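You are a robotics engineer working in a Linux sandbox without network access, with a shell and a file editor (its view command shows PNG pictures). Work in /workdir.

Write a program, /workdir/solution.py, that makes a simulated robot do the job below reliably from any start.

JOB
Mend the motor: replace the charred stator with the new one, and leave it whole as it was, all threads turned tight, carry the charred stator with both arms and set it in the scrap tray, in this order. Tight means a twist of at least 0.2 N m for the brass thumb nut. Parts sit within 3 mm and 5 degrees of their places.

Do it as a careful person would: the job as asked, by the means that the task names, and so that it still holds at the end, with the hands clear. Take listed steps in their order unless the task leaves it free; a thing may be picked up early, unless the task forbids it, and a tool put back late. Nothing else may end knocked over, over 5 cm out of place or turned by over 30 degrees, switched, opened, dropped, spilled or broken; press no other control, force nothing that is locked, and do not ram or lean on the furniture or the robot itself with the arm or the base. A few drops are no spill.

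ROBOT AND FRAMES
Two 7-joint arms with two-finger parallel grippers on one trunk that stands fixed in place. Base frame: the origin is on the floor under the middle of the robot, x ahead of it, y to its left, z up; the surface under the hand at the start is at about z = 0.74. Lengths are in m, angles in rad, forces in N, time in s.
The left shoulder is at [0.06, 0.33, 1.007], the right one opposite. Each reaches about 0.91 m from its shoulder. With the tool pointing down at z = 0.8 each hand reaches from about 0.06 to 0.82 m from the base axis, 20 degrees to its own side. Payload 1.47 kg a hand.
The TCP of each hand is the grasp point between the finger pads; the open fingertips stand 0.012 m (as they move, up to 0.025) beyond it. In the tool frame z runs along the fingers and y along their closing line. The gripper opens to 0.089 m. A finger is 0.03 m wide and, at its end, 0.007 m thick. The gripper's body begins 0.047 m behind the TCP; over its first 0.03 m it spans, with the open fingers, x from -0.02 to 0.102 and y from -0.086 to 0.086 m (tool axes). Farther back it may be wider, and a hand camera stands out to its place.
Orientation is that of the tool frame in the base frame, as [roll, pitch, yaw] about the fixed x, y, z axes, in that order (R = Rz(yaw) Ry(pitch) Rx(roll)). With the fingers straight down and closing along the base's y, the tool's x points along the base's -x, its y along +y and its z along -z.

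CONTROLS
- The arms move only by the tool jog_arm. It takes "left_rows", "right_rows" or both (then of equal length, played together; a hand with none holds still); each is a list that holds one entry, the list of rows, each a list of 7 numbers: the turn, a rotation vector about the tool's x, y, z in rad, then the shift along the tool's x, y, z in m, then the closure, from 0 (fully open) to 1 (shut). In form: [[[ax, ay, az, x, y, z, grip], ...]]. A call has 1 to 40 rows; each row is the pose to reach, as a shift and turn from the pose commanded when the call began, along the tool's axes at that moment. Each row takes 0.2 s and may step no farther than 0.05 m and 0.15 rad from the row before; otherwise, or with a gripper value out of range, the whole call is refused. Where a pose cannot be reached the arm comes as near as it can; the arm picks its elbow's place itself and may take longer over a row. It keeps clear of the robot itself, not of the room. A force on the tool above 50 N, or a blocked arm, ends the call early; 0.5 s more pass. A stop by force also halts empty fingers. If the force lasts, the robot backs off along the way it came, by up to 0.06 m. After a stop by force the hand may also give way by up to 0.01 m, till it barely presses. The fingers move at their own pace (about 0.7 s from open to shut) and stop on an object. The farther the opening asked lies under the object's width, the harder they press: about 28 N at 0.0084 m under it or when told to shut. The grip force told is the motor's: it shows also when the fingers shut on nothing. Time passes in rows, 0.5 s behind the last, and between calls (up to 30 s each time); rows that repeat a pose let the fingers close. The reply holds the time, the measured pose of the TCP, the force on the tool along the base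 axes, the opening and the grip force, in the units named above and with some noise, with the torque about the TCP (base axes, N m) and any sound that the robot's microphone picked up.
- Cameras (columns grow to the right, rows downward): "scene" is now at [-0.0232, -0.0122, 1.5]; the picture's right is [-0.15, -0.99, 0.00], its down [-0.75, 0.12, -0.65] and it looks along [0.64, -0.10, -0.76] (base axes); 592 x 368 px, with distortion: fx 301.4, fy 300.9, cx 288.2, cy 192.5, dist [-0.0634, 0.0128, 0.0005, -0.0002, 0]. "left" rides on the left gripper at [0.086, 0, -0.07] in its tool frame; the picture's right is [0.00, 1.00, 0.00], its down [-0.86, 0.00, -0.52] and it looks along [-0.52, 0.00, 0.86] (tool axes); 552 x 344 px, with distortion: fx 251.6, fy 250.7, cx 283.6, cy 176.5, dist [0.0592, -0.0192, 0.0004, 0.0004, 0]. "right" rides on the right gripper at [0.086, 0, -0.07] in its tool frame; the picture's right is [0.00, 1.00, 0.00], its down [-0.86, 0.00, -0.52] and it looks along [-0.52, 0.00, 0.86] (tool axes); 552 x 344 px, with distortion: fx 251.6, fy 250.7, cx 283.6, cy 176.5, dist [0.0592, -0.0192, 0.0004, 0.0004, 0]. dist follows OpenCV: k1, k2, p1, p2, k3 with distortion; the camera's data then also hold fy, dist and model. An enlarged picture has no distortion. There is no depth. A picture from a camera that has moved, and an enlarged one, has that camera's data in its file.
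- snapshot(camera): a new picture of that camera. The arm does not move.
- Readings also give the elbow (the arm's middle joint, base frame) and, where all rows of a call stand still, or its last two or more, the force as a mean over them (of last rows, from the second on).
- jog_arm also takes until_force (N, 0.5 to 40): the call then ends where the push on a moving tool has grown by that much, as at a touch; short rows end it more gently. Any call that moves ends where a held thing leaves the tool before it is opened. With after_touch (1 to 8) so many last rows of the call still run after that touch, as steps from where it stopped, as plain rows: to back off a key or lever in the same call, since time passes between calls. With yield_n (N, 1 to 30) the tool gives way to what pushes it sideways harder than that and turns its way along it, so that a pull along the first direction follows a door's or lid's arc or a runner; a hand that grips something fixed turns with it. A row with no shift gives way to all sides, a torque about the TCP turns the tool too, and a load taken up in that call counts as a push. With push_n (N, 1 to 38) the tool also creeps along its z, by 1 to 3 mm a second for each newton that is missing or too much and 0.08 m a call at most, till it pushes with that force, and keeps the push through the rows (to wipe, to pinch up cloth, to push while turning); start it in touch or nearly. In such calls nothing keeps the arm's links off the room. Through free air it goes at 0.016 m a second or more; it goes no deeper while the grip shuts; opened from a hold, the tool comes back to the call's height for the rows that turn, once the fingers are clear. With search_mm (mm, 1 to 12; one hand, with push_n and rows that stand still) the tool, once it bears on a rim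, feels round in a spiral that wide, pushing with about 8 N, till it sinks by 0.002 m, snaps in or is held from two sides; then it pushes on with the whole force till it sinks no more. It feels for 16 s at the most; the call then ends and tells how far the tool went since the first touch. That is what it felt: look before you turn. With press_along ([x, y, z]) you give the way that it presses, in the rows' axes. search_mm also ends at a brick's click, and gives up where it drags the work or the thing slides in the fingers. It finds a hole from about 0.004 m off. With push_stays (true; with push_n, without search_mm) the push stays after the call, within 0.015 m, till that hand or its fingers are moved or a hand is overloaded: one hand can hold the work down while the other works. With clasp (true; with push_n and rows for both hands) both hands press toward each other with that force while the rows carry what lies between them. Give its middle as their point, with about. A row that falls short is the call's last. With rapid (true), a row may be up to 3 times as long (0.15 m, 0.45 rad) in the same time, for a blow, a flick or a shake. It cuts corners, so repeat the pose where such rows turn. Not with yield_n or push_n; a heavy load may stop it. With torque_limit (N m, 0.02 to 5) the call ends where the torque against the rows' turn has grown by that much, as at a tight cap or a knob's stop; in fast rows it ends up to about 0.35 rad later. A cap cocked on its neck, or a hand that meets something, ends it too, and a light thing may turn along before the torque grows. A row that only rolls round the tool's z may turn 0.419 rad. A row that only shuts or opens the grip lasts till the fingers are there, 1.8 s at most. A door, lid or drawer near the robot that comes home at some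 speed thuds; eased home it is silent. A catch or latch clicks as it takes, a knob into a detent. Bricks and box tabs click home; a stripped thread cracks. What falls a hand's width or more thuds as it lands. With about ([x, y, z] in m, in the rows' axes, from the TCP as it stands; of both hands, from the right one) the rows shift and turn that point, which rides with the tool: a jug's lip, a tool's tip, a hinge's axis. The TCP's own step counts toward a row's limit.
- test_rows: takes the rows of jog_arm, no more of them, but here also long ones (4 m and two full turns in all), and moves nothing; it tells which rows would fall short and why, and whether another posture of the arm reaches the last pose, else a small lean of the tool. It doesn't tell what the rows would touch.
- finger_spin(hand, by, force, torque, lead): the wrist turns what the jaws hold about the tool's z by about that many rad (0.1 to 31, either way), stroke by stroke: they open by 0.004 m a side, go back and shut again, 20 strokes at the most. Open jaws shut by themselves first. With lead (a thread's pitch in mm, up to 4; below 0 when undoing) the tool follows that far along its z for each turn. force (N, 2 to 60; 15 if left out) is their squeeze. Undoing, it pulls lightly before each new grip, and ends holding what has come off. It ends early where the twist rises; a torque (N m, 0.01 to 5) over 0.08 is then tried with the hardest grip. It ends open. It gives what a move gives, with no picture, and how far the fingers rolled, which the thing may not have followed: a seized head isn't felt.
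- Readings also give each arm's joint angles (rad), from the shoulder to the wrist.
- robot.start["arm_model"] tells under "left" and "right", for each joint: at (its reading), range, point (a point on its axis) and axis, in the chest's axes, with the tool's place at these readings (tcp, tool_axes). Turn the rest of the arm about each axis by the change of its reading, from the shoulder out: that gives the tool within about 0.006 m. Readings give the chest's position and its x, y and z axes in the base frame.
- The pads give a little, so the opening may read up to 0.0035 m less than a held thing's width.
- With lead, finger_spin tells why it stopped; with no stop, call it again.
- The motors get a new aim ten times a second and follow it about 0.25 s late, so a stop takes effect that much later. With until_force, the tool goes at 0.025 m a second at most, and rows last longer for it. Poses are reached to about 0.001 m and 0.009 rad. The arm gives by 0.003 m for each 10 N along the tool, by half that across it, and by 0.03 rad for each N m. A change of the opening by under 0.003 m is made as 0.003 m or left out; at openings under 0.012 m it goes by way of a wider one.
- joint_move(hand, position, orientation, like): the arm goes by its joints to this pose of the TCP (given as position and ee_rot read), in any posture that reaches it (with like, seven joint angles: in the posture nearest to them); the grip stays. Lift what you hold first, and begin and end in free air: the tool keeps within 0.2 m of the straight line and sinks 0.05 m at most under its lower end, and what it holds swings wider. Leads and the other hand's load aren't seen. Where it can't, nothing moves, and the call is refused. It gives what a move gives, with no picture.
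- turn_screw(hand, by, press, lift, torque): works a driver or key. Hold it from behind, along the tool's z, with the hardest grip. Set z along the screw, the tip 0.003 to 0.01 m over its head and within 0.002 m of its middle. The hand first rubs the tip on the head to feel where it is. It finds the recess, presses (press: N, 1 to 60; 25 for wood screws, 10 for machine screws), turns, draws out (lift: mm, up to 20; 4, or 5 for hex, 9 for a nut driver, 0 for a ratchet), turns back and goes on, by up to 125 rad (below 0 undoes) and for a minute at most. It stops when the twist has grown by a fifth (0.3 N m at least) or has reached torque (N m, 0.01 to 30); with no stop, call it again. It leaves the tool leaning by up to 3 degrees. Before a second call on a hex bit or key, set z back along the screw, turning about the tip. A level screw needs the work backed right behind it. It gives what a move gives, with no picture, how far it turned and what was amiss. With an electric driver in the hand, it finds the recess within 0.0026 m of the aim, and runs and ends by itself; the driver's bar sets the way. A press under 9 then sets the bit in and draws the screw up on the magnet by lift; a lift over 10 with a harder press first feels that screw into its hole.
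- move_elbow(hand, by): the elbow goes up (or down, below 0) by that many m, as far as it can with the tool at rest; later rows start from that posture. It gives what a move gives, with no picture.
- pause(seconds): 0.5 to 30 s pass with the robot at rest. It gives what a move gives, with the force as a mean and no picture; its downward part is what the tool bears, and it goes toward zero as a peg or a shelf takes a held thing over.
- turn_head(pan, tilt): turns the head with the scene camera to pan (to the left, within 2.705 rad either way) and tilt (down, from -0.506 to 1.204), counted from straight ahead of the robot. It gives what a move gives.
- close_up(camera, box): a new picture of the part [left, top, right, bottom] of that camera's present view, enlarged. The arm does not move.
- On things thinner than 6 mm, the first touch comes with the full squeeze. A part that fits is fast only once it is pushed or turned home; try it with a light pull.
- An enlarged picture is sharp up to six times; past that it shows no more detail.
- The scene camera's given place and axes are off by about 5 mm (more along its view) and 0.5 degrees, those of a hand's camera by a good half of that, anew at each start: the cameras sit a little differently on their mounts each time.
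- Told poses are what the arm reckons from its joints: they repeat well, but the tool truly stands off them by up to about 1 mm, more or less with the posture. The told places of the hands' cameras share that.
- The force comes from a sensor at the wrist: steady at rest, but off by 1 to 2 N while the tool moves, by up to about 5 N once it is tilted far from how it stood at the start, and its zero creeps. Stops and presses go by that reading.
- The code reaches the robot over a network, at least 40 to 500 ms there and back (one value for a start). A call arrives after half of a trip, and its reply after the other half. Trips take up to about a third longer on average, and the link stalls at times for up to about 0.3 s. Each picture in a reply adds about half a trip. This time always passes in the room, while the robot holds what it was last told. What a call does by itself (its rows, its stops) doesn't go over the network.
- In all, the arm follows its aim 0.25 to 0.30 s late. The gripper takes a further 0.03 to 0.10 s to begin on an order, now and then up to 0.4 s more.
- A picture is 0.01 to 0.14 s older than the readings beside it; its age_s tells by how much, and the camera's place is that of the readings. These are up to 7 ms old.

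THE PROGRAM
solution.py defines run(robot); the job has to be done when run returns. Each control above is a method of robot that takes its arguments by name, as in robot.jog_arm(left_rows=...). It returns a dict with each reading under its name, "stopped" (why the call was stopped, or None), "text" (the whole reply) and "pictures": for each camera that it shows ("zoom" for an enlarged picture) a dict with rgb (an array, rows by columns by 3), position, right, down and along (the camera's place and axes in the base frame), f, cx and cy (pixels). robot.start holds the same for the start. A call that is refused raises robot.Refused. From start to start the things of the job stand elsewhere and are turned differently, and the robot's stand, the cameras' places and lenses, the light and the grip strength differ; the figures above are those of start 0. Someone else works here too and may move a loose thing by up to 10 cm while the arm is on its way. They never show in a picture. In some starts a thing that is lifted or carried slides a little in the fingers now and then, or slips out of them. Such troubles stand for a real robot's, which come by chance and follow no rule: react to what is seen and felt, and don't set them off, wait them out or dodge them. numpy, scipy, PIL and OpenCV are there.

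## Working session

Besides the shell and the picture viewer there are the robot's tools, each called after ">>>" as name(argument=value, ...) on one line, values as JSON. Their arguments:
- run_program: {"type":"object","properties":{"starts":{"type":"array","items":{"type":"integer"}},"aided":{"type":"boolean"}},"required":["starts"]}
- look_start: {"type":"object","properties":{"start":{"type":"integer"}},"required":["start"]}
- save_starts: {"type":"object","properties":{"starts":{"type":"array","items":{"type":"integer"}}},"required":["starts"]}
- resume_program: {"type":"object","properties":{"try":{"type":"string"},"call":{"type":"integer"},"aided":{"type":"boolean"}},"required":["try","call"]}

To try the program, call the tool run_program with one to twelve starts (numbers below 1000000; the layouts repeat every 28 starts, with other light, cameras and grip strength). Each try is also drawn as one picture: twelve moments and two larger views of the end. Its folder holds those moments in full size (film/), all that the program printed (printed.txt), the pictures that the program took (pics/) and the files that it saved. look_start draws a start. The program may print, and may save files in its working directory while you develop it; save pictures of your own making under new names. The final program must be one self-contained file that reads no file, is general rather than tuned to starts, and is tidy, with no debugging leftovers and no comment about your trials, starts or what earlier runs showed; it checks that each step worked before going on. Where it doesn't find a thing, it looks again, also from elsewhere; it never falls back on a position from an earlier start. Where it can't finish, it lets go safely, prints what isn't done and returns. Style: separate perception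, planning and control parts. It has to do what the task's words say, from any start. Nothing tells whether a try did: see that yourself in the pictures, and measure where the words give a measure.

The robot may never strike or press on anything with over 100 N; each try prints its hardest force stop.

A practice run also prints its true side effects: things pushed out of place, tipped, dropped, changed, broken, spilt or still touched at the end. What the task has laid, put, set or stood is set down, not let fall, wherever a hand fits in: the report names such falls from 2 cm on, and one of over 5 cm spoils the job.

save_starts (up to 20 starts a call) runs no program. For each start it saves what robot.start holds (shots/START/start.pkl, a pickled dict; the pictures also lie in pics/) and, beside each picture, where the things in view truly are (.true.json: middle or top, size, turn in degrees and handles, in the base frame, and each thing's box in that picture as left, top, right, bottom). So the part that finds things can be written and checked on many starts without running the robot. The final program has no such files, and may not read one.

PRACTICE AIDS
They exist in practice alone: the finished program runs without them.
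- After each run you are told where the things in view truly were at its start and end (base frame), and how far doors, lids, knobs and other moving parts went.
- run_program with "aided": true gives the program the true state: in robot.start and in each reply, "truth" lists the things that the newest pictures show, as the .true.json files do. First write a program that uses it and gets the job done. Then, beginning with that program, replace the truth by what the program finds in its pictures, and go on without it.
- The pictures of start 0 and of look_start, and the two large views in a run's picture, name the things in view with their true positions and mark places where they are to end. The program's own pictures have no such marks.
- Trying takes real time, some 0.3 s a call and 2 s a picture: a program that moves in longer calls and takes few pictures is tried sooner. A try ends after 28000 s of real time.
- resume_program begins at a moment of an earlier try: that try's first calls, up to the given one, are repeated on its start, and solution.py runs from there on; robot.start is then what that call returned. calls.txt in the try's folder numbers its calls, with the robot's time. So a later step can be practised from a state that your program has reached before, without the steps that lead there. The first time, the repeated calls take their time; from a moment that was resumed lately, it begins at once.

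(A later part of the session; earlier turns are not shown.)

View /workdir/pics/m0.png

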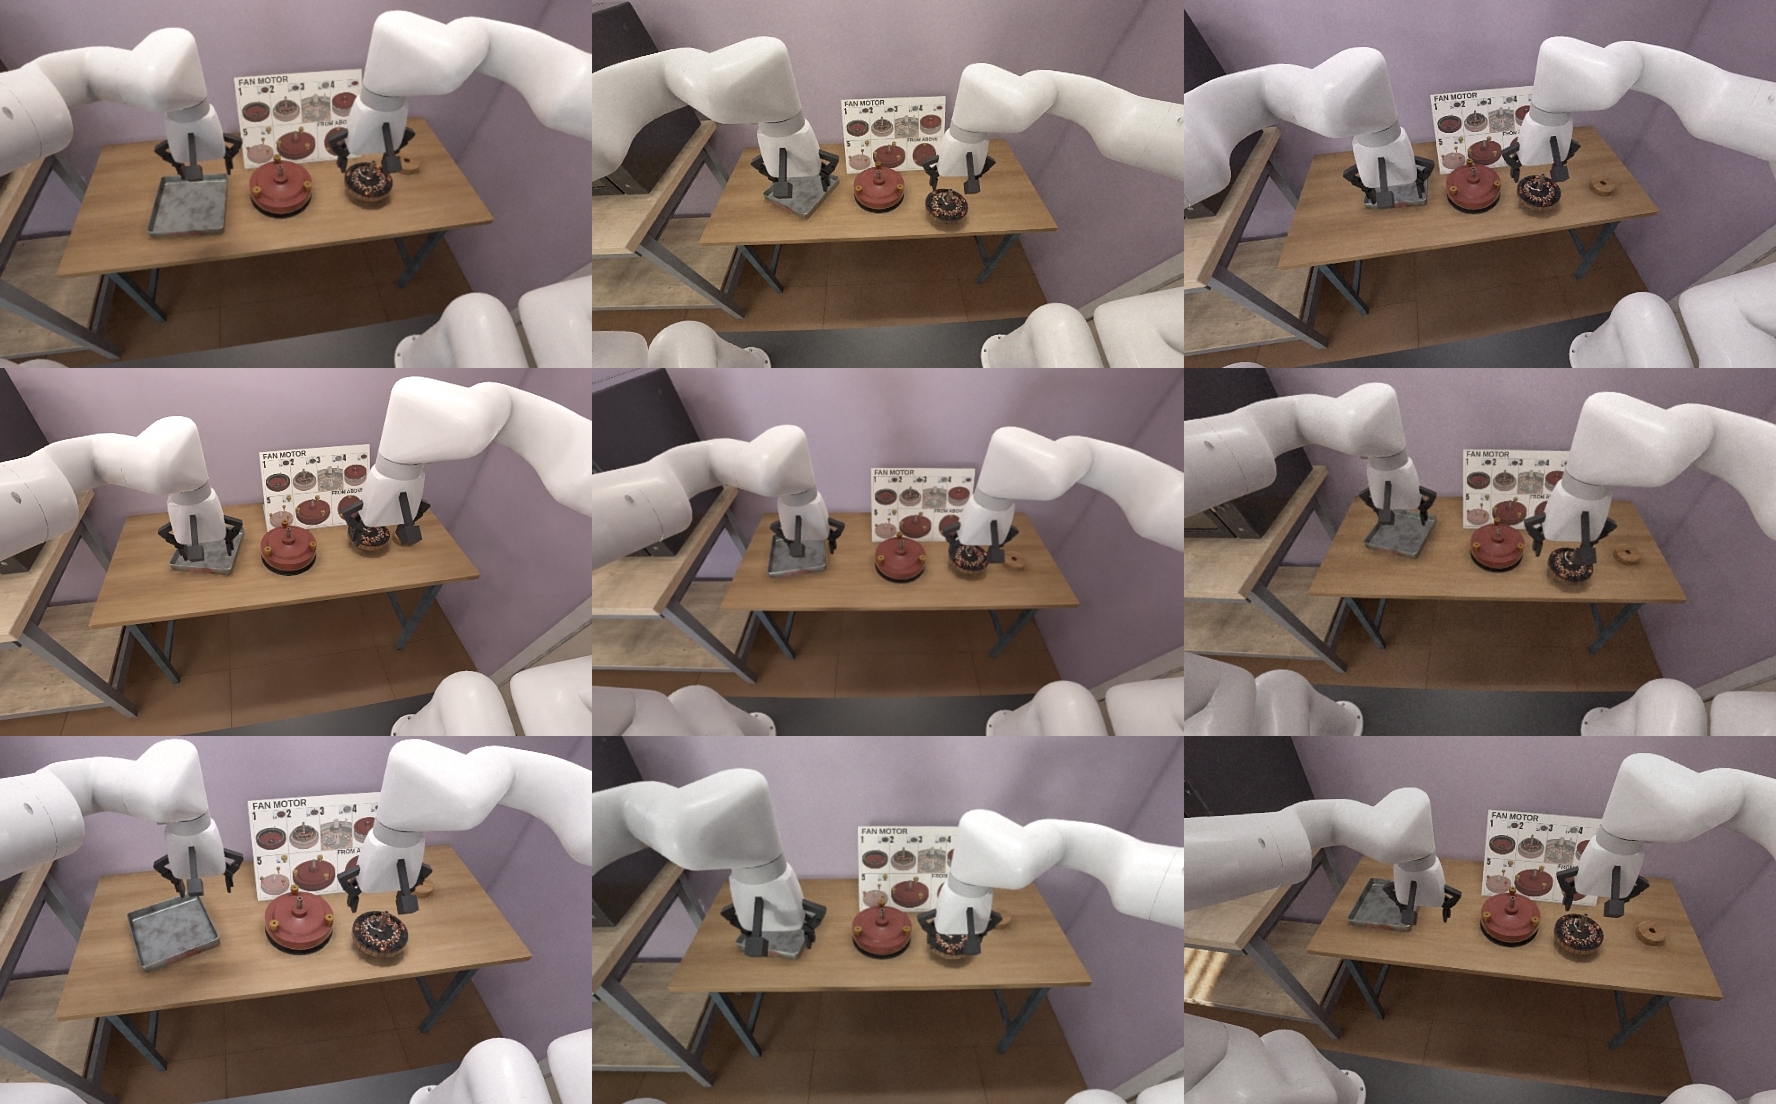

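View /workdir/pics/m1.png

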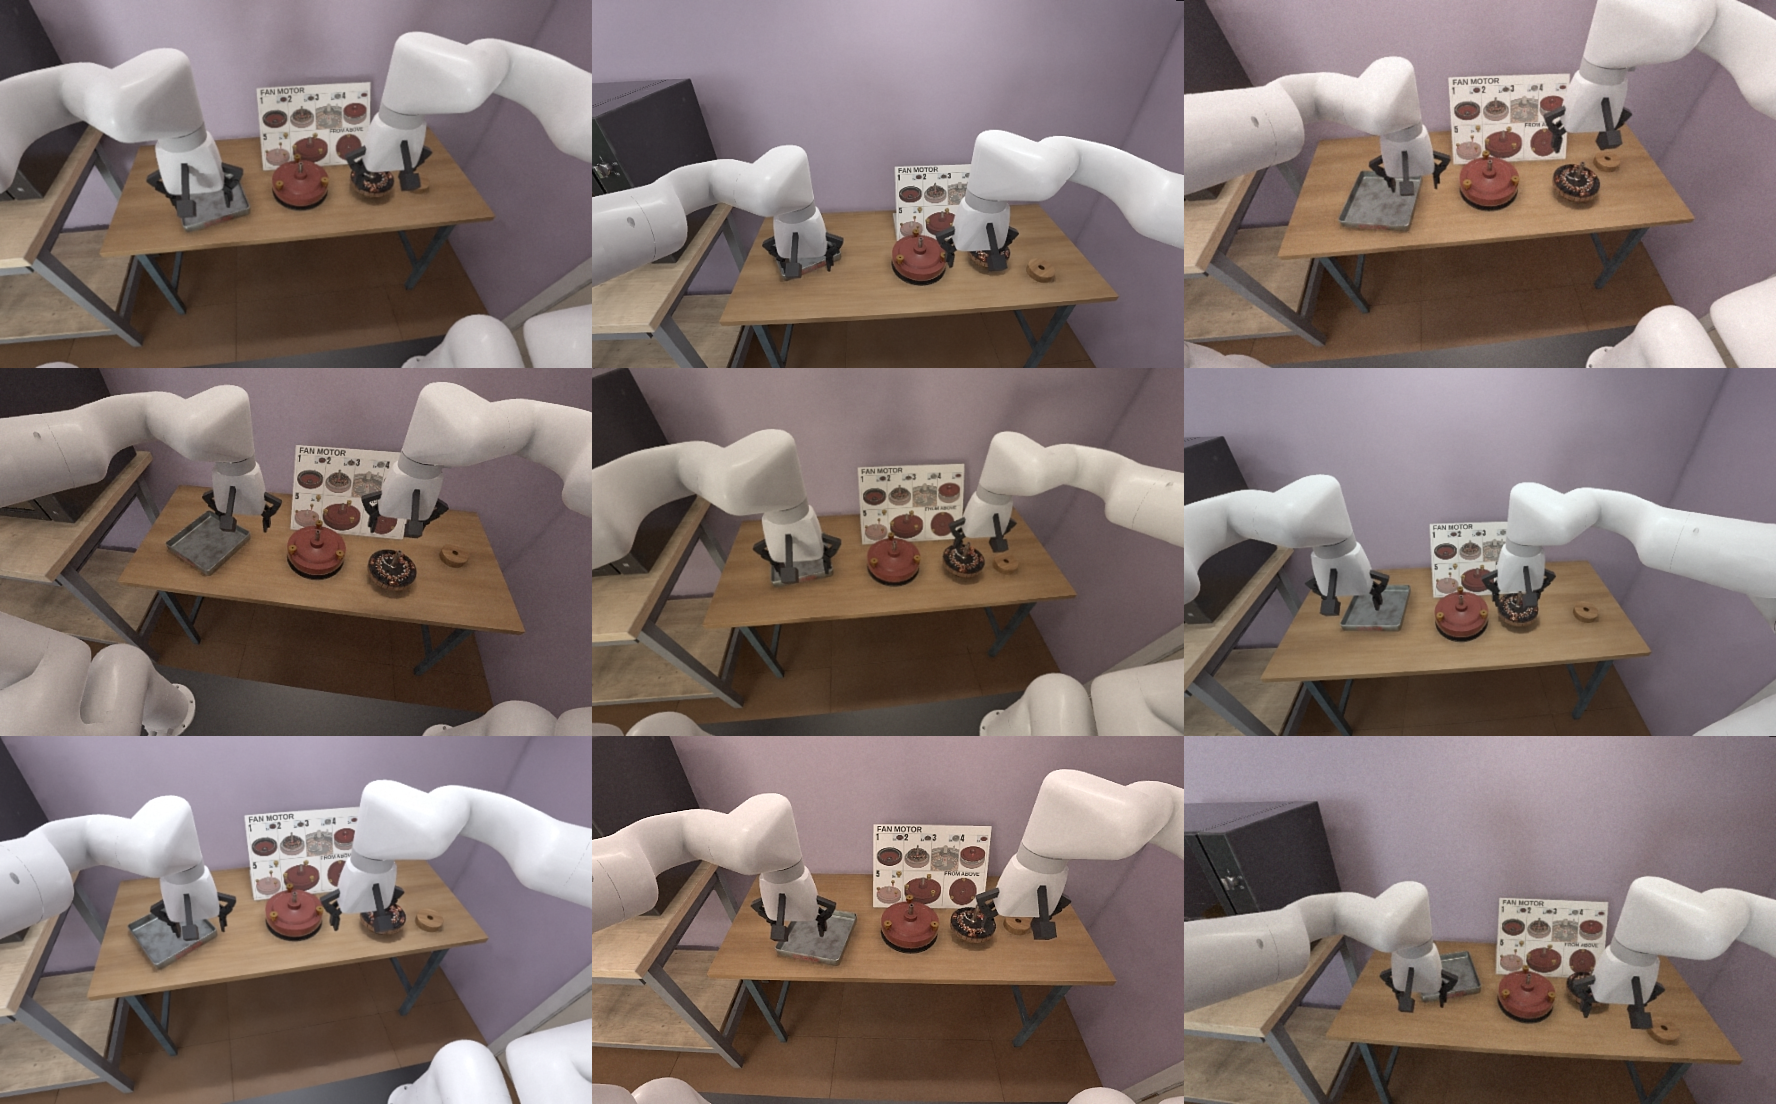

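View /workdir/pics/m2.png

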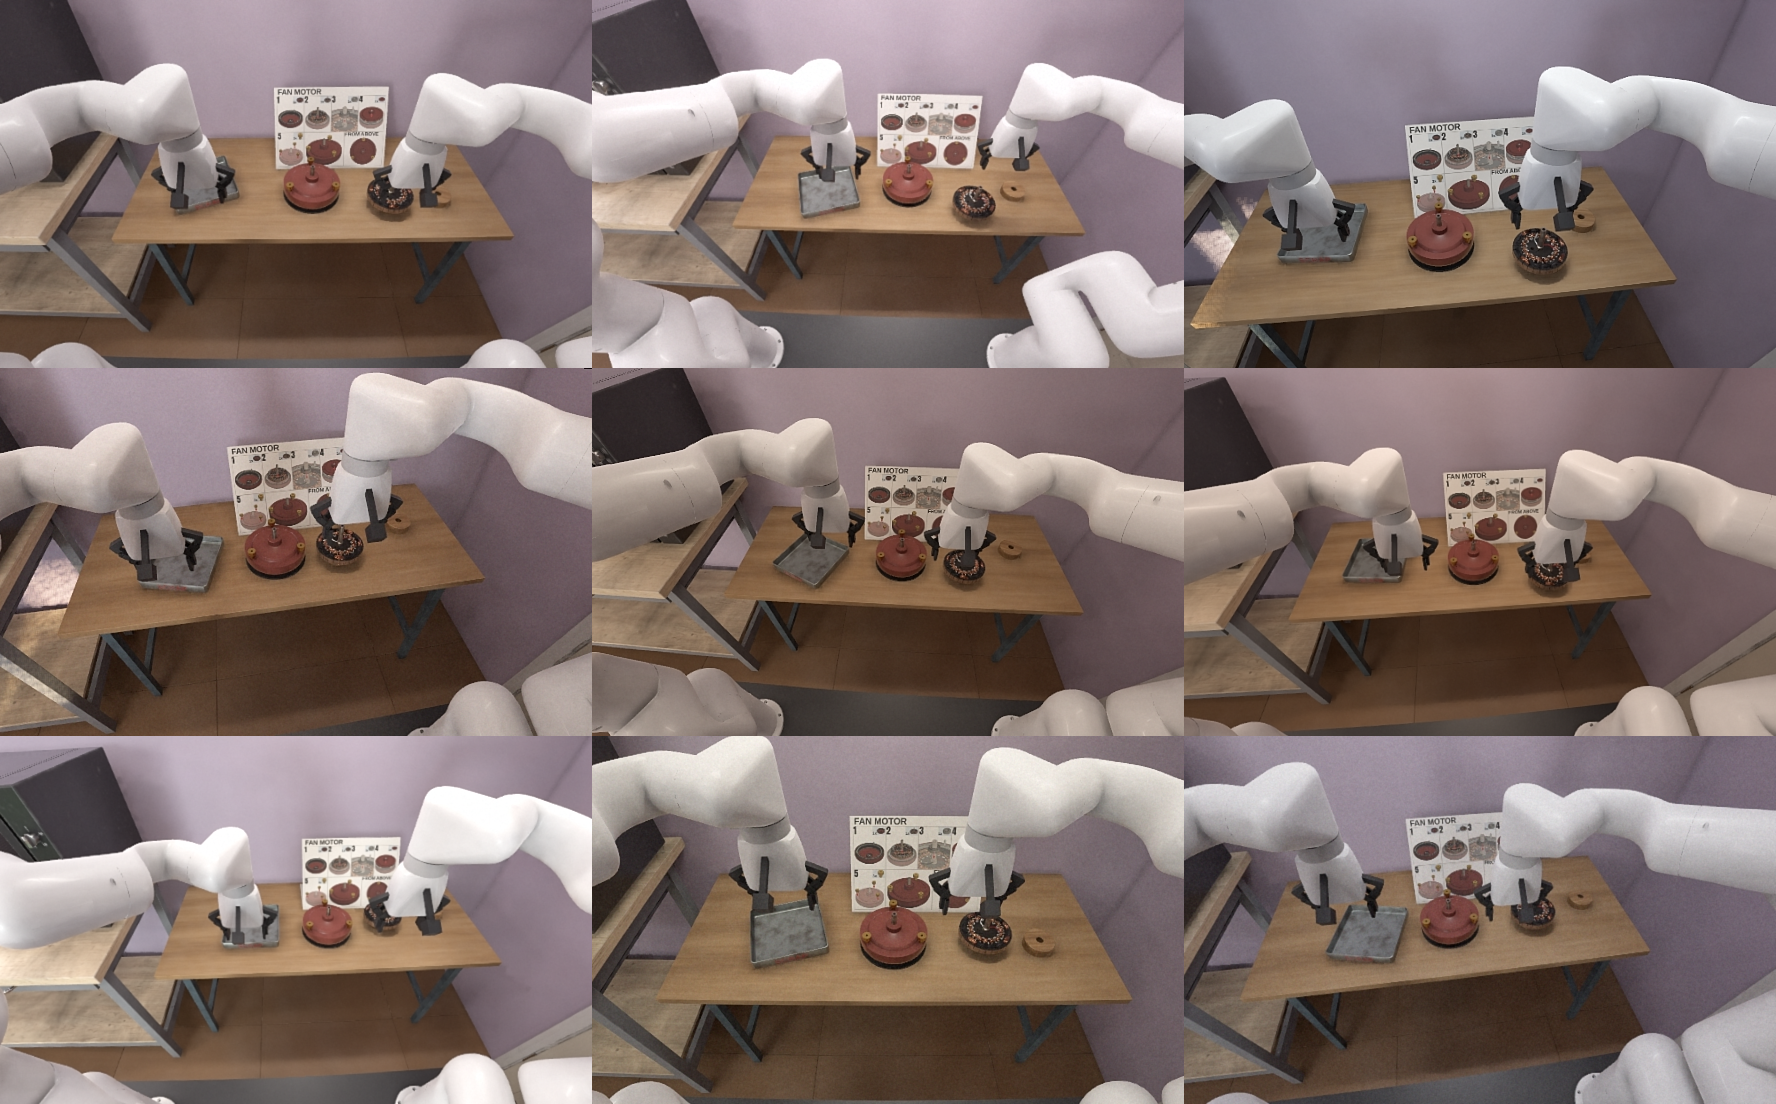

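```bash
cd /workdir; mkdir -p dev; cat > dev/base.py <<'E'
import numpy as np, cv2
from scipy.spatial.transform import Rotation as Rot
DOWN = np.diag([-1.0, 1.0, -1.0])
def down(yaw=0.0, pitch=0.0):
    return Rot.from_euler('z', yaw).as_matrix() @ Rot.from_euler('y', pitch).as_matrix() @ DOWN
class Rig:
    def __init__(s, robot):
        s.r = robot; s.last = robot.start
        s.p = {}; s.R = {}; s.g = {}
        for h in ('left', 'right'):
            s.sync(h)
            s.g[h] = 0.0 if s.last[h+'_gripper_width']>0.085 else 1.0
    def sync(s,h):
        s.p[h] = np.array(s.last[h+'_position'], float)
        s.R[h] = Rot.from_euler('xyz', s.last[h+'_ee_rot']).as_matrix()
    def pos(s,h): return np.array(s.last[h+'_position'])
    def rows(s, h, p, R, g, n):
        dv = Rot.from_matrix(s.R[h].T @ R).as_rotvec(); dp = s.R[h].T @ (p - s.p[h])
        return [list(map(float, np.r_[dv*k/n, dp*k/n, g])) for k in range(1, n+1)]
    def move(s, step=0.04, hold=0, kw={}, **T):
        n = 1; Q={}
        for h, t in T.items():
            p = np.array(t[0], float) if t[0] is not None else s.p[h]
            R = t[1] if len(t) > 1 and t[1] is not None else s.R[h]
            g = t[2] if len(t) > 2 else s.g[h]
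            Q[h]=(p,R,g)
            n = max(n, int(np.ceil(np.linalg.norm(p-s.p[h])/step)), int(np.ceil(Rot.from_matrix(s.R[h].T@R).magnitude()/0.13)))
        a = {}
        for h,(p,R,g) in Q.items():
            r=s.rows(h,p,R,g,n); a[h+'_rows'] = [r+[r[-1]]*hold]
        s.last = s.r.jog_arm(**a, **kw)
        for h,(p,R,g) in Q.items():
            s.p[h],s.R[h],s.g[h]=p,R,g
            if s.last['stopped']: s.sync(h)
        s.show(list(Q))
        return s.last
    def show(s,hs):
        for h in hs:
            print(h, 't',s.last['t'],'cmd',np.round(s.p[h],4),'at', s.last[h+'_position'], s.last[h+'_ee_rot'],'F',s.last[h+'_force'],'M',s.last[h+'_moment'],'w',s.last[h+'_gripper_width'],s.last[h+'_grip_force'], s.last['stopped'])
E
cat > dev/e1.py <<'E'
def run(robot):
    g=Rig(robot)
    r=g.move(left=([0.40,0.45,1.08],down()),right=([0.40,-0.55,1.08],down()))
    print(r['text']); print(r.keys(), r['pictures'].keys())
    r=robot.snapshot(camera='scene')
    print(r['text'])
    robot.close_up(camera='scene',box=[228,62,378,172])
    robot.close_up(camera='scene',box=[232,66,312,126])
    robot.close_up(camera='scene',box=[295,62,375,122])
    robot.close_up(camera='scene',box=[232,115,312,175])
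    robot.close_up(camera='scene',box=[295,110,375,170])
    robot.close_up(camera='scene',box=[235,150,335,220])
    robot.close_up(camera='scene',box=[330,145,430,215])
    r=g.move(right=([0.62,-0.08,1.0],down(0,-0.6)))
    robot.snapshot(camera='right')
    robot.close_up(camera='right',box=[140,60,420,240])
    r=g.move(right=([0.56,-0.356,0.97],down(0,0)))
    robot.snapshot(camera='right')
    robot.close_up(camera='right',box=[170,40,400,200])
    r=g.move(right=([0.58,-0.08,0.97],down(0,0)))
    robot.snapshot(camera='right')
    robot.close_up(camera='right',box=[150,30,420,210])
E
cat dev/base.py dev/e1.py > solution.py
```

```text
(no output)
```

>>> run_program(starts=[0], aided=true)

```text
start 0: the program ran to its end; ended at 19 s after 18 calls; force stops 0; side effects: none; picture: runs/003_start0/film.png
truly, at the start (base frame, m): new stator middle [0.578, -0.356, 0.814], turned -82.0 degrees; maroon top cover middle [0.605, -0.08, 0.811], turned -90.0 degrees; brass thumb nut middle [0.693, -0.08, 0.811], turned -90.0 degrees; brass thumb nut middle [0.561, -0.004, 0.811], turned -90.0 degrees; brass thumb nut middle [0.561, -0.156, 0.811], turned -90.0 degrees; charred stator middle [0.605, -0.08, 0.805], turned -90.0 degrees; scrap top [0.59, 0.205, 0.744], turned -94.0 degrees; scrap tray middle [0.59, 0.205, 0.757], turned -94.0 degrees; maroon motor housing middle [0.605, -0.08, 0.775], turned -90.0 degrees; round stator block middle [0.578, -0.356, 0.755], turned -82.0 degrees
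truly, at the end (base frame, m): new stator middle [0.578, -0.356, 0.814], turned -82.0 degrees; maroon top cover middle [0.605, -0.08, 0.811], turned -90.0 degrees; brass thumb nut middle [0.693, -0.08, 0.811], turned -90.0 degrees; brass thumb nut middle [0.561, -0.004, 0.811], turned -90.0 degrees; brass thumb nut middle [0.561, -0.156, 0.811], turned -90.0 degrees; charred stator middle [0.605, -0.08, 0.805], turned -90.0 degrees; scrap top [0.59, 0.205, 0.744], turned -94.0 degrees; maroon motor housing middle [0.605, -0.08, 0.775], turned -90.0 degrees; motor leaflet middle [0.829, -0.18, 0.873], turned -90.0 degrees; round stator block middle [0.578, -0.356, 0.755], turned -82.0 degrees; scrap tray middle [0.59, 0.205, 0.757], turned -94.0 degrees
left t 2.5 cmd [0.4  0.45 1.08] at [0.4004, 0.4499, 1.0795] [-3.138, 0.0, 3.14] F [-0.1, -0.7, 0.4] M [0.09, -0.01, 0.0] w 0.0887 0.0 None
right t 2.5 cmd [ 0.4  -0.55  1.08] at [0.3991, -0.551, 1.0792] [3.138, 0.0, 3.141] F [0.0, -0.1, 0.2] M [0.01, 0.0, 0.0] w 0.0887 0.0 None
t: 2.5
left_position: [0.4004, 0.4499, 1.0795]
left_ee_rot: [-3.138, 0.0, 3.14]
left_force: [-0.1, -0.7, 0.4]
left_moment: [0.09, -0.01, 0.0]
left_gripper_width: 0.0887
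left_grip_force: 0.0
left_joint angles: [0.735, -0.632, -0.773, 2.086, -0.422, 1.541, -3.061]
left_elbow: [-0.021, 0.4531, 1.266]
right_position: [0.3991, -0.551, 1.0792]
right_ee_rot: [3.138, 0.0, 3.141]
right_force: [0.0, -0.1, 0.2]
right_moment: [0.01, 0.0, 0.0]
right_gripper_width: 0.0887
right_grip_force: 0.0
right_joint angles: [1.133, -1.007, -1.002, 1.902, -0.826, 1.829, -2.978]
right_elbow: [0.001, -0.5589, 1.1871]
left joints allow a turn about the tool's z of: [0.873, -6.283]
right joints allow a turn about the tool's z of: [6.283, -0.349]
chest position: [-0.0001, 0.0, 1.0069]
chest axes: [[1.0, 0.0, 0.0001], [0.0, 1.0, 0.0], [-0.0001, 0.0, 1.0]]
head pan, tilt: [-0.152, 0.864]
dict_keys(['stopped', 'text', 't', 'left_position', 'left_ee_rot', 'left_force', 'left_moment', 'left_gripper_width', 'left_grip_force', 'left_joint angles', 'left_elbow', 'right_position', 'right_ee_rot', 'right_force', 'right_moment', 'right_gripper_width', 'right_grip_force', 'right_joint angles', 'right_elbow', "left joints allow a turn about the tool's z of", "right joints allow a turn about the tool's z of", 'chest position', 'chest axes', 'head pan, tilt', 'truth', 'pictures']) dict_keys([])
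taken
right t 10.5 cmd [ 0.62 -0.08  1.  ] at [0.6199, -0.0806, 0.9995] [3.14, 0.597, 3.136] F [1.1, 0.1, 0.2] M [-0.01, 0.14, -0.04] w 0.0887 0.0 None
right t 14.1 cmd [ 0.56  -0.356  0.97 ] at [0.5592, -0.3559, 0.9698] [3.138, 0.006, -3.14] F [-0.6, 0.0, -0.4] M [0.0, -0.09, 0.01] w 0.0887 0.0 None
right t 18.2 cmd [ 0.58 -0.08  0.97] at [0.5806, -0.0817, 0.9699] [-3.141, 0.003, -3.142] F [0.2, 0.1, -0.5] M [-0.02, 0.04, 0.01] w 0.0887 0.0 None
```

```bash
cd /workdir; ls -R runs/003_start0; cat runs/003_start0/calls.txt; cat runs/003_start0/pics/*zoom.json | head -3; python3 -c "
import cv2,glob
for f in sorted(glob.glob('runs/003_start0/pics/*.png')): print(f,cv2.imread(f).shape)"
```

```text
runs/003_start0:
calls.txt
film
film.png
pics
printed.txt
solution.py

runs/003_start0/film:
00_0s.png
01_0s.png
02_3s.png
03_3s.png
04_3s.png
05_10s.png
06_10s.png
07_18s.png
08_18s.png
09_18s.png
10_19s.png
11_19s.png

runs/003_start0/pics:
000_left.json
000_left.png
000_right.json
000_right.png
000_scene.json
000_scene.png
002_scene.json
002_scene.png
003_zoom.json
003_zoom.png
004_zoom.json
004_zoom.png
005_zoom.json
005_zoom.png
006_zoom.json
006_zoom.png
007_zoom.json
007_zoom.png
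008_zoom.json
008_zoom.png
009_zoom.json
009_zoom.png
012_right.json
012_right.png
013_zoom.json
013_zoom.png
015_right.json
015_right.png
016_zoom.json
016_zoom.png
019_right.json
019_right.png
020_zoom.json
020_zoom.png
1 2.5 s jog_arm
2 2.9 s snapshot
3 3.4 s close_up
4 4.0 s close_up
5 4.5 s close_up
6 5.1 s close_up
7 5.6 s close_up
8 6.1 s close_up
9 6.6 s close_up
10 10.5 s jog_arm
11 10.9 s snapshot
12 11.4 s close_up
13 14.1 s jog_arm
14 14.4 s snapshot
15 14.9 s close_up
16 18.2 s jog_arm
17 18.6 s snapshot
18 19.1 s close_up
{"position": [-0.0232, -0.0122, 1.5], "right": [-0.1519, -0.9884, 0.0], "down": [-0.7518, 0.1155, -0.6492], "along": [0.6417, -0.0986, -0.7606], "f": 999.6, "cx": 245.5, "cy": 441.4, "age_s": 0.102}{"position": [-0.0232, -0.0122, 1.5], "right": [-0.1519, -0.9884, 0.0], "down": [-0.7518, 0.1155, -0.6492], "along": [0.6417, -0.0986, -0.7606], "f": 1827.0, "cx": 395.6, "cy": 778.5, "age_s": 0.083}{"position": [-0.0232, -0.0122, 1.5], "right": [-0.1519, -0.9884, 0.0], "down": [-0.7518, 0.1155, -0.6492], "along": [0.6417, -0.0986, -0.7606], "f": 1811.1, "cx": 9.9, "cy": 799.3, "age_s": 0.105}{"position": [-0.0232, -0.0122, 1.5], "right": [-0.1519, -0.9884, 0.0], "down": [-0.7518, 0.1155, -0.6492], "along": [0.6417, -0.0986, -0.7606], "f": 1856.8, "cx": 396.4, "cy": 481.1, "age_s": 0.093}{"position": [-0.0232, -0.0122, 1.5], "right": [-0.1519, -0.9884, 0.0], "down": [-0.7518, 0.1155, -0.6492], "along": [0.6417, -0.0986, -0.7606], "f": 1845.8, "cx": 6.3, "cy": 511.3, "age_s": 0.077}{"position": [-0.0232, -0.0122, 1.5], "right": [-0.1519, -0.9884, 0.0], "down": [-0.7518, 0.1155, -0.6492], "along": [0.6417, -0.0986, -0.7606], "f": 1600.3, "cx": 313.1, "cy": 226.6, "age_s": 0.099}{"position": [-0.0232, -0.0122, 1.5], "right": [-0.1519, -0.9884, 0.0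], "down": [-0.7518, 0.1155, -0.6492], "along": [0.6417, -0.0986, -0.7606], "f": 1580.1, "cx": -191.6, "cy": 253.4, "age_s": 0.084}{"position": [0.5091, -0.0801, 1.0091], "right": [0.0024, 1.0, 0.0014], "down": [0.4152, -0.0023, 0.9097], "along": [0.9097, -0.0016, -0.4152], "f": 486.9, "cx": 282.7, "cy": 223.7, "age_s": 0.101}{"position": [0.4731, -0.3562, 1.0395], "right": [0.0009, 1.0, -0.002], "down": [0.8543, 0.0003, 0.5199], "along": [0.5199, -0.0022, -0.8543], "f": 550.1, "cx": 273.0, "cy": 295.0, "age_s": 0.105}{"position": [0.4941, -0.0818, 1.0397], "right": [0.0006, 1.0, -0.0019], "down": [0.8542, 0.0004, 0.5198], "along": [0.5198, -0.0019, -0.8543], "f": 489.5, "cx": 273.5, "cy": 281.1, "age_s": 0.083}runs/003_start0/pics/000_left.png (344, 552, 3)
runs/003_start0/pics/000_right.png (344, 552, 3)
runs/003_start0/pics/000_scene.png (368, 592, 3)
runs/003_start0/pics/002_scene.png (368, 592, 3)
runs/003_start0/pics/003_zoom.png (373, 592, 3)
runs/003_start0/pics/004_zoom.png (373, 592, 3)
runs/003_start0/pics/005_zoom.png (373, 592, 3)
runs/003_start0/pics/006_zoom.png (373, 592, 3)
runs/003_start0/pics/007_zoom.png (373, 592, 3)
runs/003_start0/pics/008_zoom.png (373, 592, 3)
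runs/003_start0/pics/009_zoom.png (373, 592, 3)
runs/003_start0/pics/012_right.png (344, 552, 3)
runs/003_start0/pics/013_zoom.png (347, 552, 3)
runs/003_start0/pics/015_right.png (344, 552, 3)
runs/003_start0/pics/016_zoom.png (347, 552, 3)
runs/003_start0/pics/019_right.png (344, 552, 3)
runs/003_start0/pics/020_zoom.png (347, 552, 3)
```

```bash
cd /workdir; cat > mont.py <<'E'
import sys,cv2,numpy as np
# mont.py out cols files...
out,cols,fs=sys.argv[1],int(sys.argv[2]),sys.argv[3:]
ims=[cv2.imread(f) for f in fs]
H=max(i.shape[0] for i in ims);W=max(i.shape[1] for i in ims)
T=[]
for f,i in zip(fs,ims):
    t=np.zeros((H,W,3),np.uint8);t[:i.shape[0],:i.shape[1]]=i
    cv2.putText(t,f.split('/')[-1],(3,12),0,0.45,(0,255,255),1);T.append(t)
while len(T)%cols:T.append(np.zeros((H,W,3),np.uint8))
cv2.imwrite(out,np.vstack([np.hstack(T[r:r+cols]) for r in range(0,len(T),cols)]))
E
P=runs/003_start0/pics; python3 mont.py pics/a.png 2 $P/00[4-9]_zoom.png; python3 mont.py pics/b.png 2 $P/01[2-9]*.png $P/02*.png
```

```text
(no output)
```

View /workdir/pics/a.png

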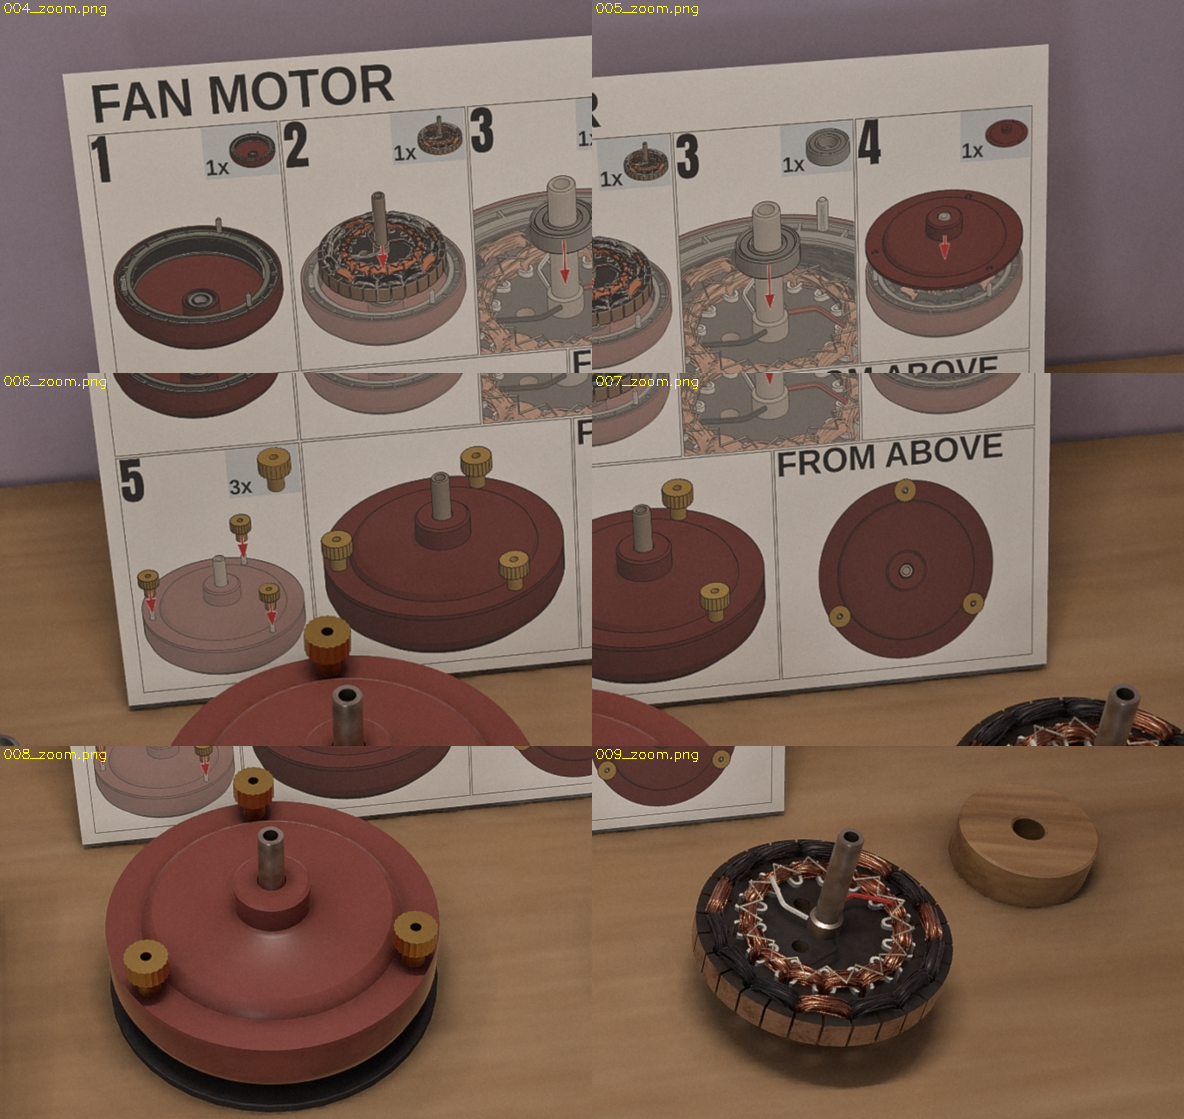

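View /workdir/pics/b.png

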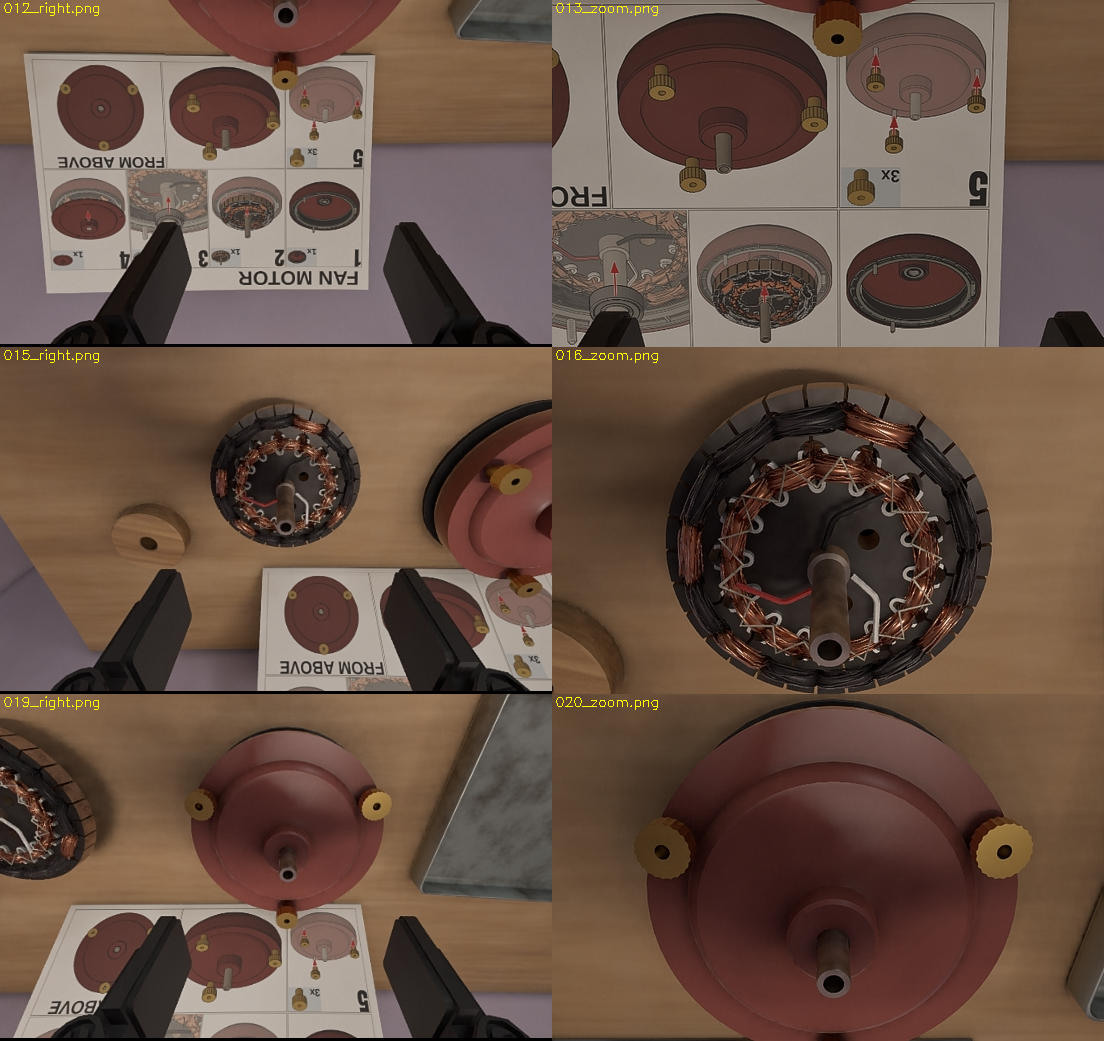

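```bash
cd /workdir; cat > summ.py <<'E'
import json,pickle,glob,numpy as np
for s in range(28):
    T={}
    for c in ['scene','left','right']:
        d=json.load(open(f'shots/{s}/pics/000_{c}.true.json'))
        for t in d['things']:
            T.setdefault(t['name'],set()).add(tuple(t.get('centre',t.get('top'))[:2])+(t['yaw'],))
    d=pickle.load(open(f'shots/{s}/start.pkl','rb'))
    m=list(T['maroon top cover'])[0]
    far=max(T['brass thumb nut'])
    print(s,'motor',m,'far R %.3f L %.3f'%(np.hypot(far[0]-.06,far[1]+.33),np.hypot(far[0]-.06,far[1]-.33)),'new',T.get('new stator'),'blk',[b[:2] for b in T.get('round stator block',[])],'tray',T.get('scrap tray'), [k for k in T if k not in('maroon top cover','brass thumb nut','new stator','round stator block','scrap tray','scrap','charred stator','maroon motor housing')], d['arm_model']['right']['point'][0])
E
python3 summ.py
```

```text
0 motor (0.605, -0.08, -90.0) far R 0.681 L 0.754 new {(0.578, -0.356, -82.0)} blk [(0.578, -0.356)] tray {(0.59, 0.205, -94.0)} [] [0.06, -0.33, 0.0]
1 motor (0.655, -0.03, -90.0) far R 0.746 L 0.772 new {(0.542, -0.268, -114.0)} blk [(0.542, -0.268)] tray None [] [0.06, -0.33, 0.0]
2 motor (0.655, -0.13, -90.0) far R 0.712 L 0.823 new {(0.577, -0.348, -60.0)} blk [(0.577, -0.348)] tray None [] [0.06, -0.33, 0.0]
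3 motor (0.705, -0.13, -90.0) far R 0.760 L 0.865 new {(0.718, -0.428, -92.0)} blk [] tray {(0.769, 0.155, -105.0)} [] [0.06, -0.33, 0.0]
4 motor (0.655, -0.08, -90.0) far R 0.727 L 0.797 new {(0.643, -0.343, -117.0)} blk [(0.643, -0.343)] tray {(0.706, 0.334, -80.0)} [] [0.06, -0.33, 0.0]
5 motor (0.655, -0.08, -90.0) far R 0.726 L 0.796 new {(0.556, -0.326, -100.0)} blk [(0.556, -0.326)] tray {(0.739, 0.292, -104.0)} [] [0.06, -0.33, 0.0]
6 motor (0.605, -0.13, -90.0) far R 0.664 L 0.782 new {(0.514, -0.34, -72.0)} blk [] tray {(0.64, 0.237, -71.0)} [] [0.06, -0.33, 0.0]
7 motor (0.705, -0.03, -90.0) far R 0.792 L 0.817 new {(0.648, -0.247, -73.0)} blk [(0.648, -0.247)] tray None [] [0.06, -0.33, 0.0]
8 motor (0.655, -0.03, -90.0) far R 0.746 L 0.772 new {(0.604, -0.247, -104.0)} blk [(0.604, -0.247)] tray {(0.68, 0.403, -91.0)} [] [0.06, -0.33, 0.0]
9 motor (0.705, -0.13, -90.0) far R 0.760 L 0.865 new {(0.68, -0.38, -75.0)} blk [] tray None [] [0.06, -0.33, 0.0]
10 motor (0.705, -0.18, -90.0) far R 0.748 L 0.893 new {(0.707, -0.435, -106.0)} blk [] tray None [] [0.06, -0.33, 0.0]
11 motor (0.655, -0.13, -90.0) far R 0.712 L 0.823 new {(0.61, -0.411, -61.0)} blk [(0.61, -0.411)] tray {(0.628, 0.22, -101.0)} [] [0.06, -0.33, 0.0]
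12 motor (0.605, 0.02, -90.0) far R 0.722 L 0.704 new {(0.548, -0.226, -65.0)} blk [(0.548, -0.226)] tray {(0.611, 0.408, -117.0)} [] [0.06, -0.33, 0.0]
13 motor (0.655, -0.13, -90.0) far R 0.712 L 0.823 new {(0.618, -0.384, -85.0)} blk [(0.618, -0.384), (0.615, -0.56)] tray None [] [0.06, -0.33, 0.0]
14 motor (0.655, -0.03, -90.0) far R 0.746 L 0.772 new {(0.653, -0.239, -89.0)} blk [(0.653, -0.239)] tray None [] [0.06, -0.33, 0.0]
15 motor (0.705, -0.18, -90.0) far R 0.748 L 0.893 new {(0.628, -0.469, -114.0)} blk [(0.628, -0.469)] tray {(0.71, 0.232, -58.0)} [] [0.06, -0.33, 0.0]
16 motor (0.705, -0.08, -90.0) far R 0.774 L 0.840 new {(0.7, -0.293, -77.0)} blk [] tray {(0.672, 0.234, -101.0)} [] [0.06, -0.33, 0.0]
17 motor (0.705, -0.13, -90.0) far R 0.760 L 0.865 new {(0.735, -0.35, -95.0)} blk [] tray None [] [0.06, -0.33, 0.0]
18 motor (0.705, -0.08, -90.0) far R 0.774 L 0.840 new {(0.648, -0.339, -69.0)} blk [(0.67, -0.521), (0.648, -0.339)] tray {(0.74, 0.314, -68.0)} [] [0.06, -0.33, 0.0]
19 motor (0.655, -0.08, -90.0) far R 0.727 L 0.797 new {(0.548, -0.316, -107.0)} blk [(0.638, -0.503), (0.548, -0.316)] tray {(0.623, 0.235, -73.0)} ['motor leaflet'] [0.06, -0.33, 0.0]
20 motor (0.655, 0.02, -90.0) far R 0.767 L 0.749 new {(0.565, -0.254, -117.0)} blk [] tray {(0.731, 0.377, -94.0)} [] [0.06, -0.33, 0.0]
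21 motor (0.705, -0.08, -90.0) far R 0.774 L 0.840 new {(0.675, -0.286, -81.0)} blk [(0.675, -0.286)] tray {(0.718, 0.22, -105.0)} [] [0.06, -0.33, 0.0]
22 motor (0.655, -0.03, -90.0) far R 0.746 L 0.772 new {(0.606, -0.263, -75.0)} blk [(0.606, -0.263)] tray {(0.641, 0.324, -116.0)} [] [0.06, -0.33, 0.0]
23 motor (0.705, -0.08, -90.0) far R 0.774 L 0.840 new {(0.604, -0.349, -79.0)} blk [(0.604, -0.349)] tray None [] [0.06, -0.33, 0.0]
24 motor (0.705, -0.18, -90.0) far R 0.748 L 0.893 new {(0.734, -0.413, -88.0)} blk [] tray {(0.73, 0.123, -91.0)} [] [0.06, -0.33, 0.0]
25 motor (0.605, -0.03, -90.0) far R 0.700 L 0.728 new {(0.606, -0.298, -113.0)} blk [(0.606, -0.298)] tray {(0.636, 0.292, -74.0)} [] [0.06, -0.33, 0.0]
26 motor (0.655, -0.03, -90.0) far R 0.746 L 0.772 new {(0.643, -0.315, -119.0)} blk [(0.643, -0.315)] tray {(0.65, 0.243, -102.0)} [] [0.06, -0.33, 0.0]
27 motor (0.655, -0.13, -90.0) far R 0.712 L 0.823 new {(0.677, -0.425, -83.0)} blk [(0.653, -0.598), (0.677, -0.425)] tray {(0.708, 0.221, -89.0)} [] [0.06, -0.33, 0.0]
```

```bash
cd /workdir; cat > dev/e2.py <<'E'
def run(robot):
    g=Rig(robot)
    T={t['name']:t for t in robot.start['truth']}
    m=np.array(T['maroon top cover']['centre'])
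    r=g.move(left=([0.40,0.35,1.05],down()),right=([0.55,-0.1,1.0],down()))
    for pitch in (0,-0.1,-0.2,-0.3,-0.4,-0.6):
        rows=g.rows('right',np.array([m[0]+0.088,m[1],0.82]),down(0,pitch),0,1)
        t=robot.test_rows(right_rows=[rows]); print(pitch,t['text'],t.keys())
    g.move(right=([m[0],m[1],0.92],down(0,0),0.5),hold=2)
    g.move(right=([m[0],m[1],0.855],down(0,0),0.5),hold=2)
    g.move(right=(None,None,1.0),hold=3)
    r=g.move(right=([m[0]-0.03,m[1],0.855],None),step=0.003,kw=dict(until_force=15))
    print(r['text'])
    r=robot.pause(seconds=1); print(r['text'])
    robot.snapshot(camera='scene')
    g.move(right=(None,None,0.3),hold=3)
    g.move(right=([m[0]-0.05,m[1],0.98],down(0,0),0.),hold=2)
    robot.snapshot(camera='right')
E
cat dev/base.py dev/e2.py > solution.py
```

```text
(no output)
```

>>> run_program(starts=[7], aided=true)

```text
start 7: the program ran to its end; ended at 14 s after 16 calls; force stops 0; side effects: none; picture: runs/004_start7/film.png
truly, at the start (base frame, m): new stator middle [0.648, -0.247, 0.814], turned -73.0 degrees; maroon top cover middle [0.705, -0.03, 0.811], turned -90.0 degrees; brass thumb nut middle [0.793, -0.03, 0.811], turned -90.0 degrees; brass thumb nut middle [0.661, 0.046, 0.811], turned -90.0 degrees; brass thumb nut middle [0.661, -0.106, 0.811], turned -90.0 degrees; charred stator middle [0.705, -0.03, 0.805], turned -90.0 degrees; scrap top [0.734, 0.317, 0.744], turned -103.0 degrees; round stator block middle [0.648, -0.247, 0.755], turned -73.0 degrees; maroon motor housing middle [0.705, -0.03, 0.775], turned -90.0 degrees
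truly, at the end (base frame, m): new stator middle [0.648, -0.247, 0.814], turned -73.0 degrees; maroon top cover middle [0.701, -0.031, 0.811], turned -90.0 degrees; brass thumb nut middle [0.789, -0.032, 0.811], turned -90.0 degrees; brass thumb nut middle [0.657, 0.044, 0.811], turned -90.0 degrees; brass thumb nut middle [0.657, -0.107, 0.811], turned -90.0 degrees; charred stator middle [0.701, -0.031, 0.805], turned -89.0 degrees; scrap top [0.734, 0.317, 0.744], turned -103.0 degrees; maroon motor housing middle [0.701, -0.031, 0.776], turned -90.0 degrees; round stator block middle [0.648, -0.247, 0.755], turned -73.0 degrees; motor leaflet middle [0.927, -0.161, 0.873], turned -90.0 degrees; scrap tray middle [0.734, 0.317, 0.757], turned -103.0 degrees; drying oven timer dial middle [0.572, 0.759, 1.066], turned to 0.0 degrees (shut 0.0, open 270.0)
truly, parts that move: drying oven timer dial turns from 0 (shut) to 270 (open) degrees: 0 at the start, 0 to 0 on the way, 0 at the end
 0.8587] [3.135, 0.003, -3.138] F [1.7, 4.3, -0.1] M [0.09, 0.01, 0.03] w 0.0149 21.1 None
right t 9.0 cmd [ 0.6928 -0.0314  0.8588] at [0.6928, -0.0314, 0.8588] [3.134, 0.016, -3.138] F [2.9, 2.1, 0.2] M [0.0, -0.03, -0.02] w 0.0149 20.6 stopped in row 6 (right hand): the force on the tool changed by as much as was asked; the commanded pose now lies on the row's line, as far along as the tool got
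t: 9.0
left_position: [0.4001, 0.3502, 1.0498]
left_ee_rot: [3.14, -0.002, 3.142]
left_force: [0.1, 0.1, -0.2]
left_moment: [-0.01, 0.01, 0.0]
left_gripper_width: 0.0888
left_grip_force: 0.0
left_joint angles: [0.763, -0.611, -0.618, 2.236, -0.342, 1.435, -2.859]
left_elbow: [-0.0149, 0.4443, 1.272]
right_position: [0.6928, -0.0314, 0.8588]
right_ee_rot: [3.134, 0.016, -3.138]
right_force: [2.9, 2.1, 0.2]
right_moment: [0.0, -0.03, -0.02]
right_gripper_width: 0.0149
right_grip_force: 20.6
right_joint angles: [0.761, 1.065, -0.721, 0.892, 0.635, 1.344, -2.937]
right_elbow: [0.2829, -0.1649, 1.1139]
right joints allow a turn about the tool's z of: [6.109, -0.175]
chest position: [0.0001, 0.0002, 1.0069]
chest axes: [[1.0, 0.0, -0.0001], [0.0, 1.0, -0.0001], [0.0001, 0.0001, 1.0]]
head pan, tilt: [-0.023, 0.794]
stopped in row 6 (right hand): the force on the tool changed by as much as was asked; the commanded pose now lies on the row's line, as far along as the tool got
t: 10.6
left_position: [0.4, 0.3502, 1.0499]
left_ee_rot: [3.14, -0.002, 3.142]
left_force: [0.1, -0.1, -0.2]
left_mean force: [0.07, 0.05, -0.21]
left_moment: [0.01, 0.02, 0.0]
left_gripper_width: 0.0888
left_grip_force: 0.0
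left_joint angles: [0.763, -0.611, -0.618, 2.236, -0.342, 1.435, -2.859]
left_elbow: [-0.0149, 0.4443, 1.272]
right_position: [0.6929, -0.0316, 0.8589]
right_ee_rot: [3.136, 0.003, -3.138]
right_force: [2.1, 3.1, -0.1]
right_mean force: [2.61, 3.02, 0.25]
right_moment: [0.02, -0.02, 0.04]
right_gripper_width: 0.0149
right_grip_force: 20.9
right_joint angles: [0.742, 1.08, -0.714, 0.853, 0.634, 1.372, -2.93]
right_elbow: [0.287, -0.168, 1.1098]
chest position: [0.0, 0.0002, 1.0069]
chest axes: [[1.0, 0.0, 0.0], [0.0, 1.0, -0.0001], [0.0, 0.0001, 1.0]]
head pan, tilt: [-0.023, 0.794]
right t 12.5 cmd [ 0.6928 -0.0314  0.8588] at [0.6924, -0.0338, 0.8584] [3.138, 0.002, 3.136] F [0.2, 0.3, 0.1] M [-0.05, 0.02, 0.01] w 0.0624 0.0 None
right t 14.3 cmd [ 0.655 -0.03   0.98 ] at [0.6566, -0.0317, 0.9798] [-3.133, -0.018, 3.138] F [0.2, 0.1, 0.4] M [0.0, 0.03, 0.01] w 0.0888 0.0 None
```

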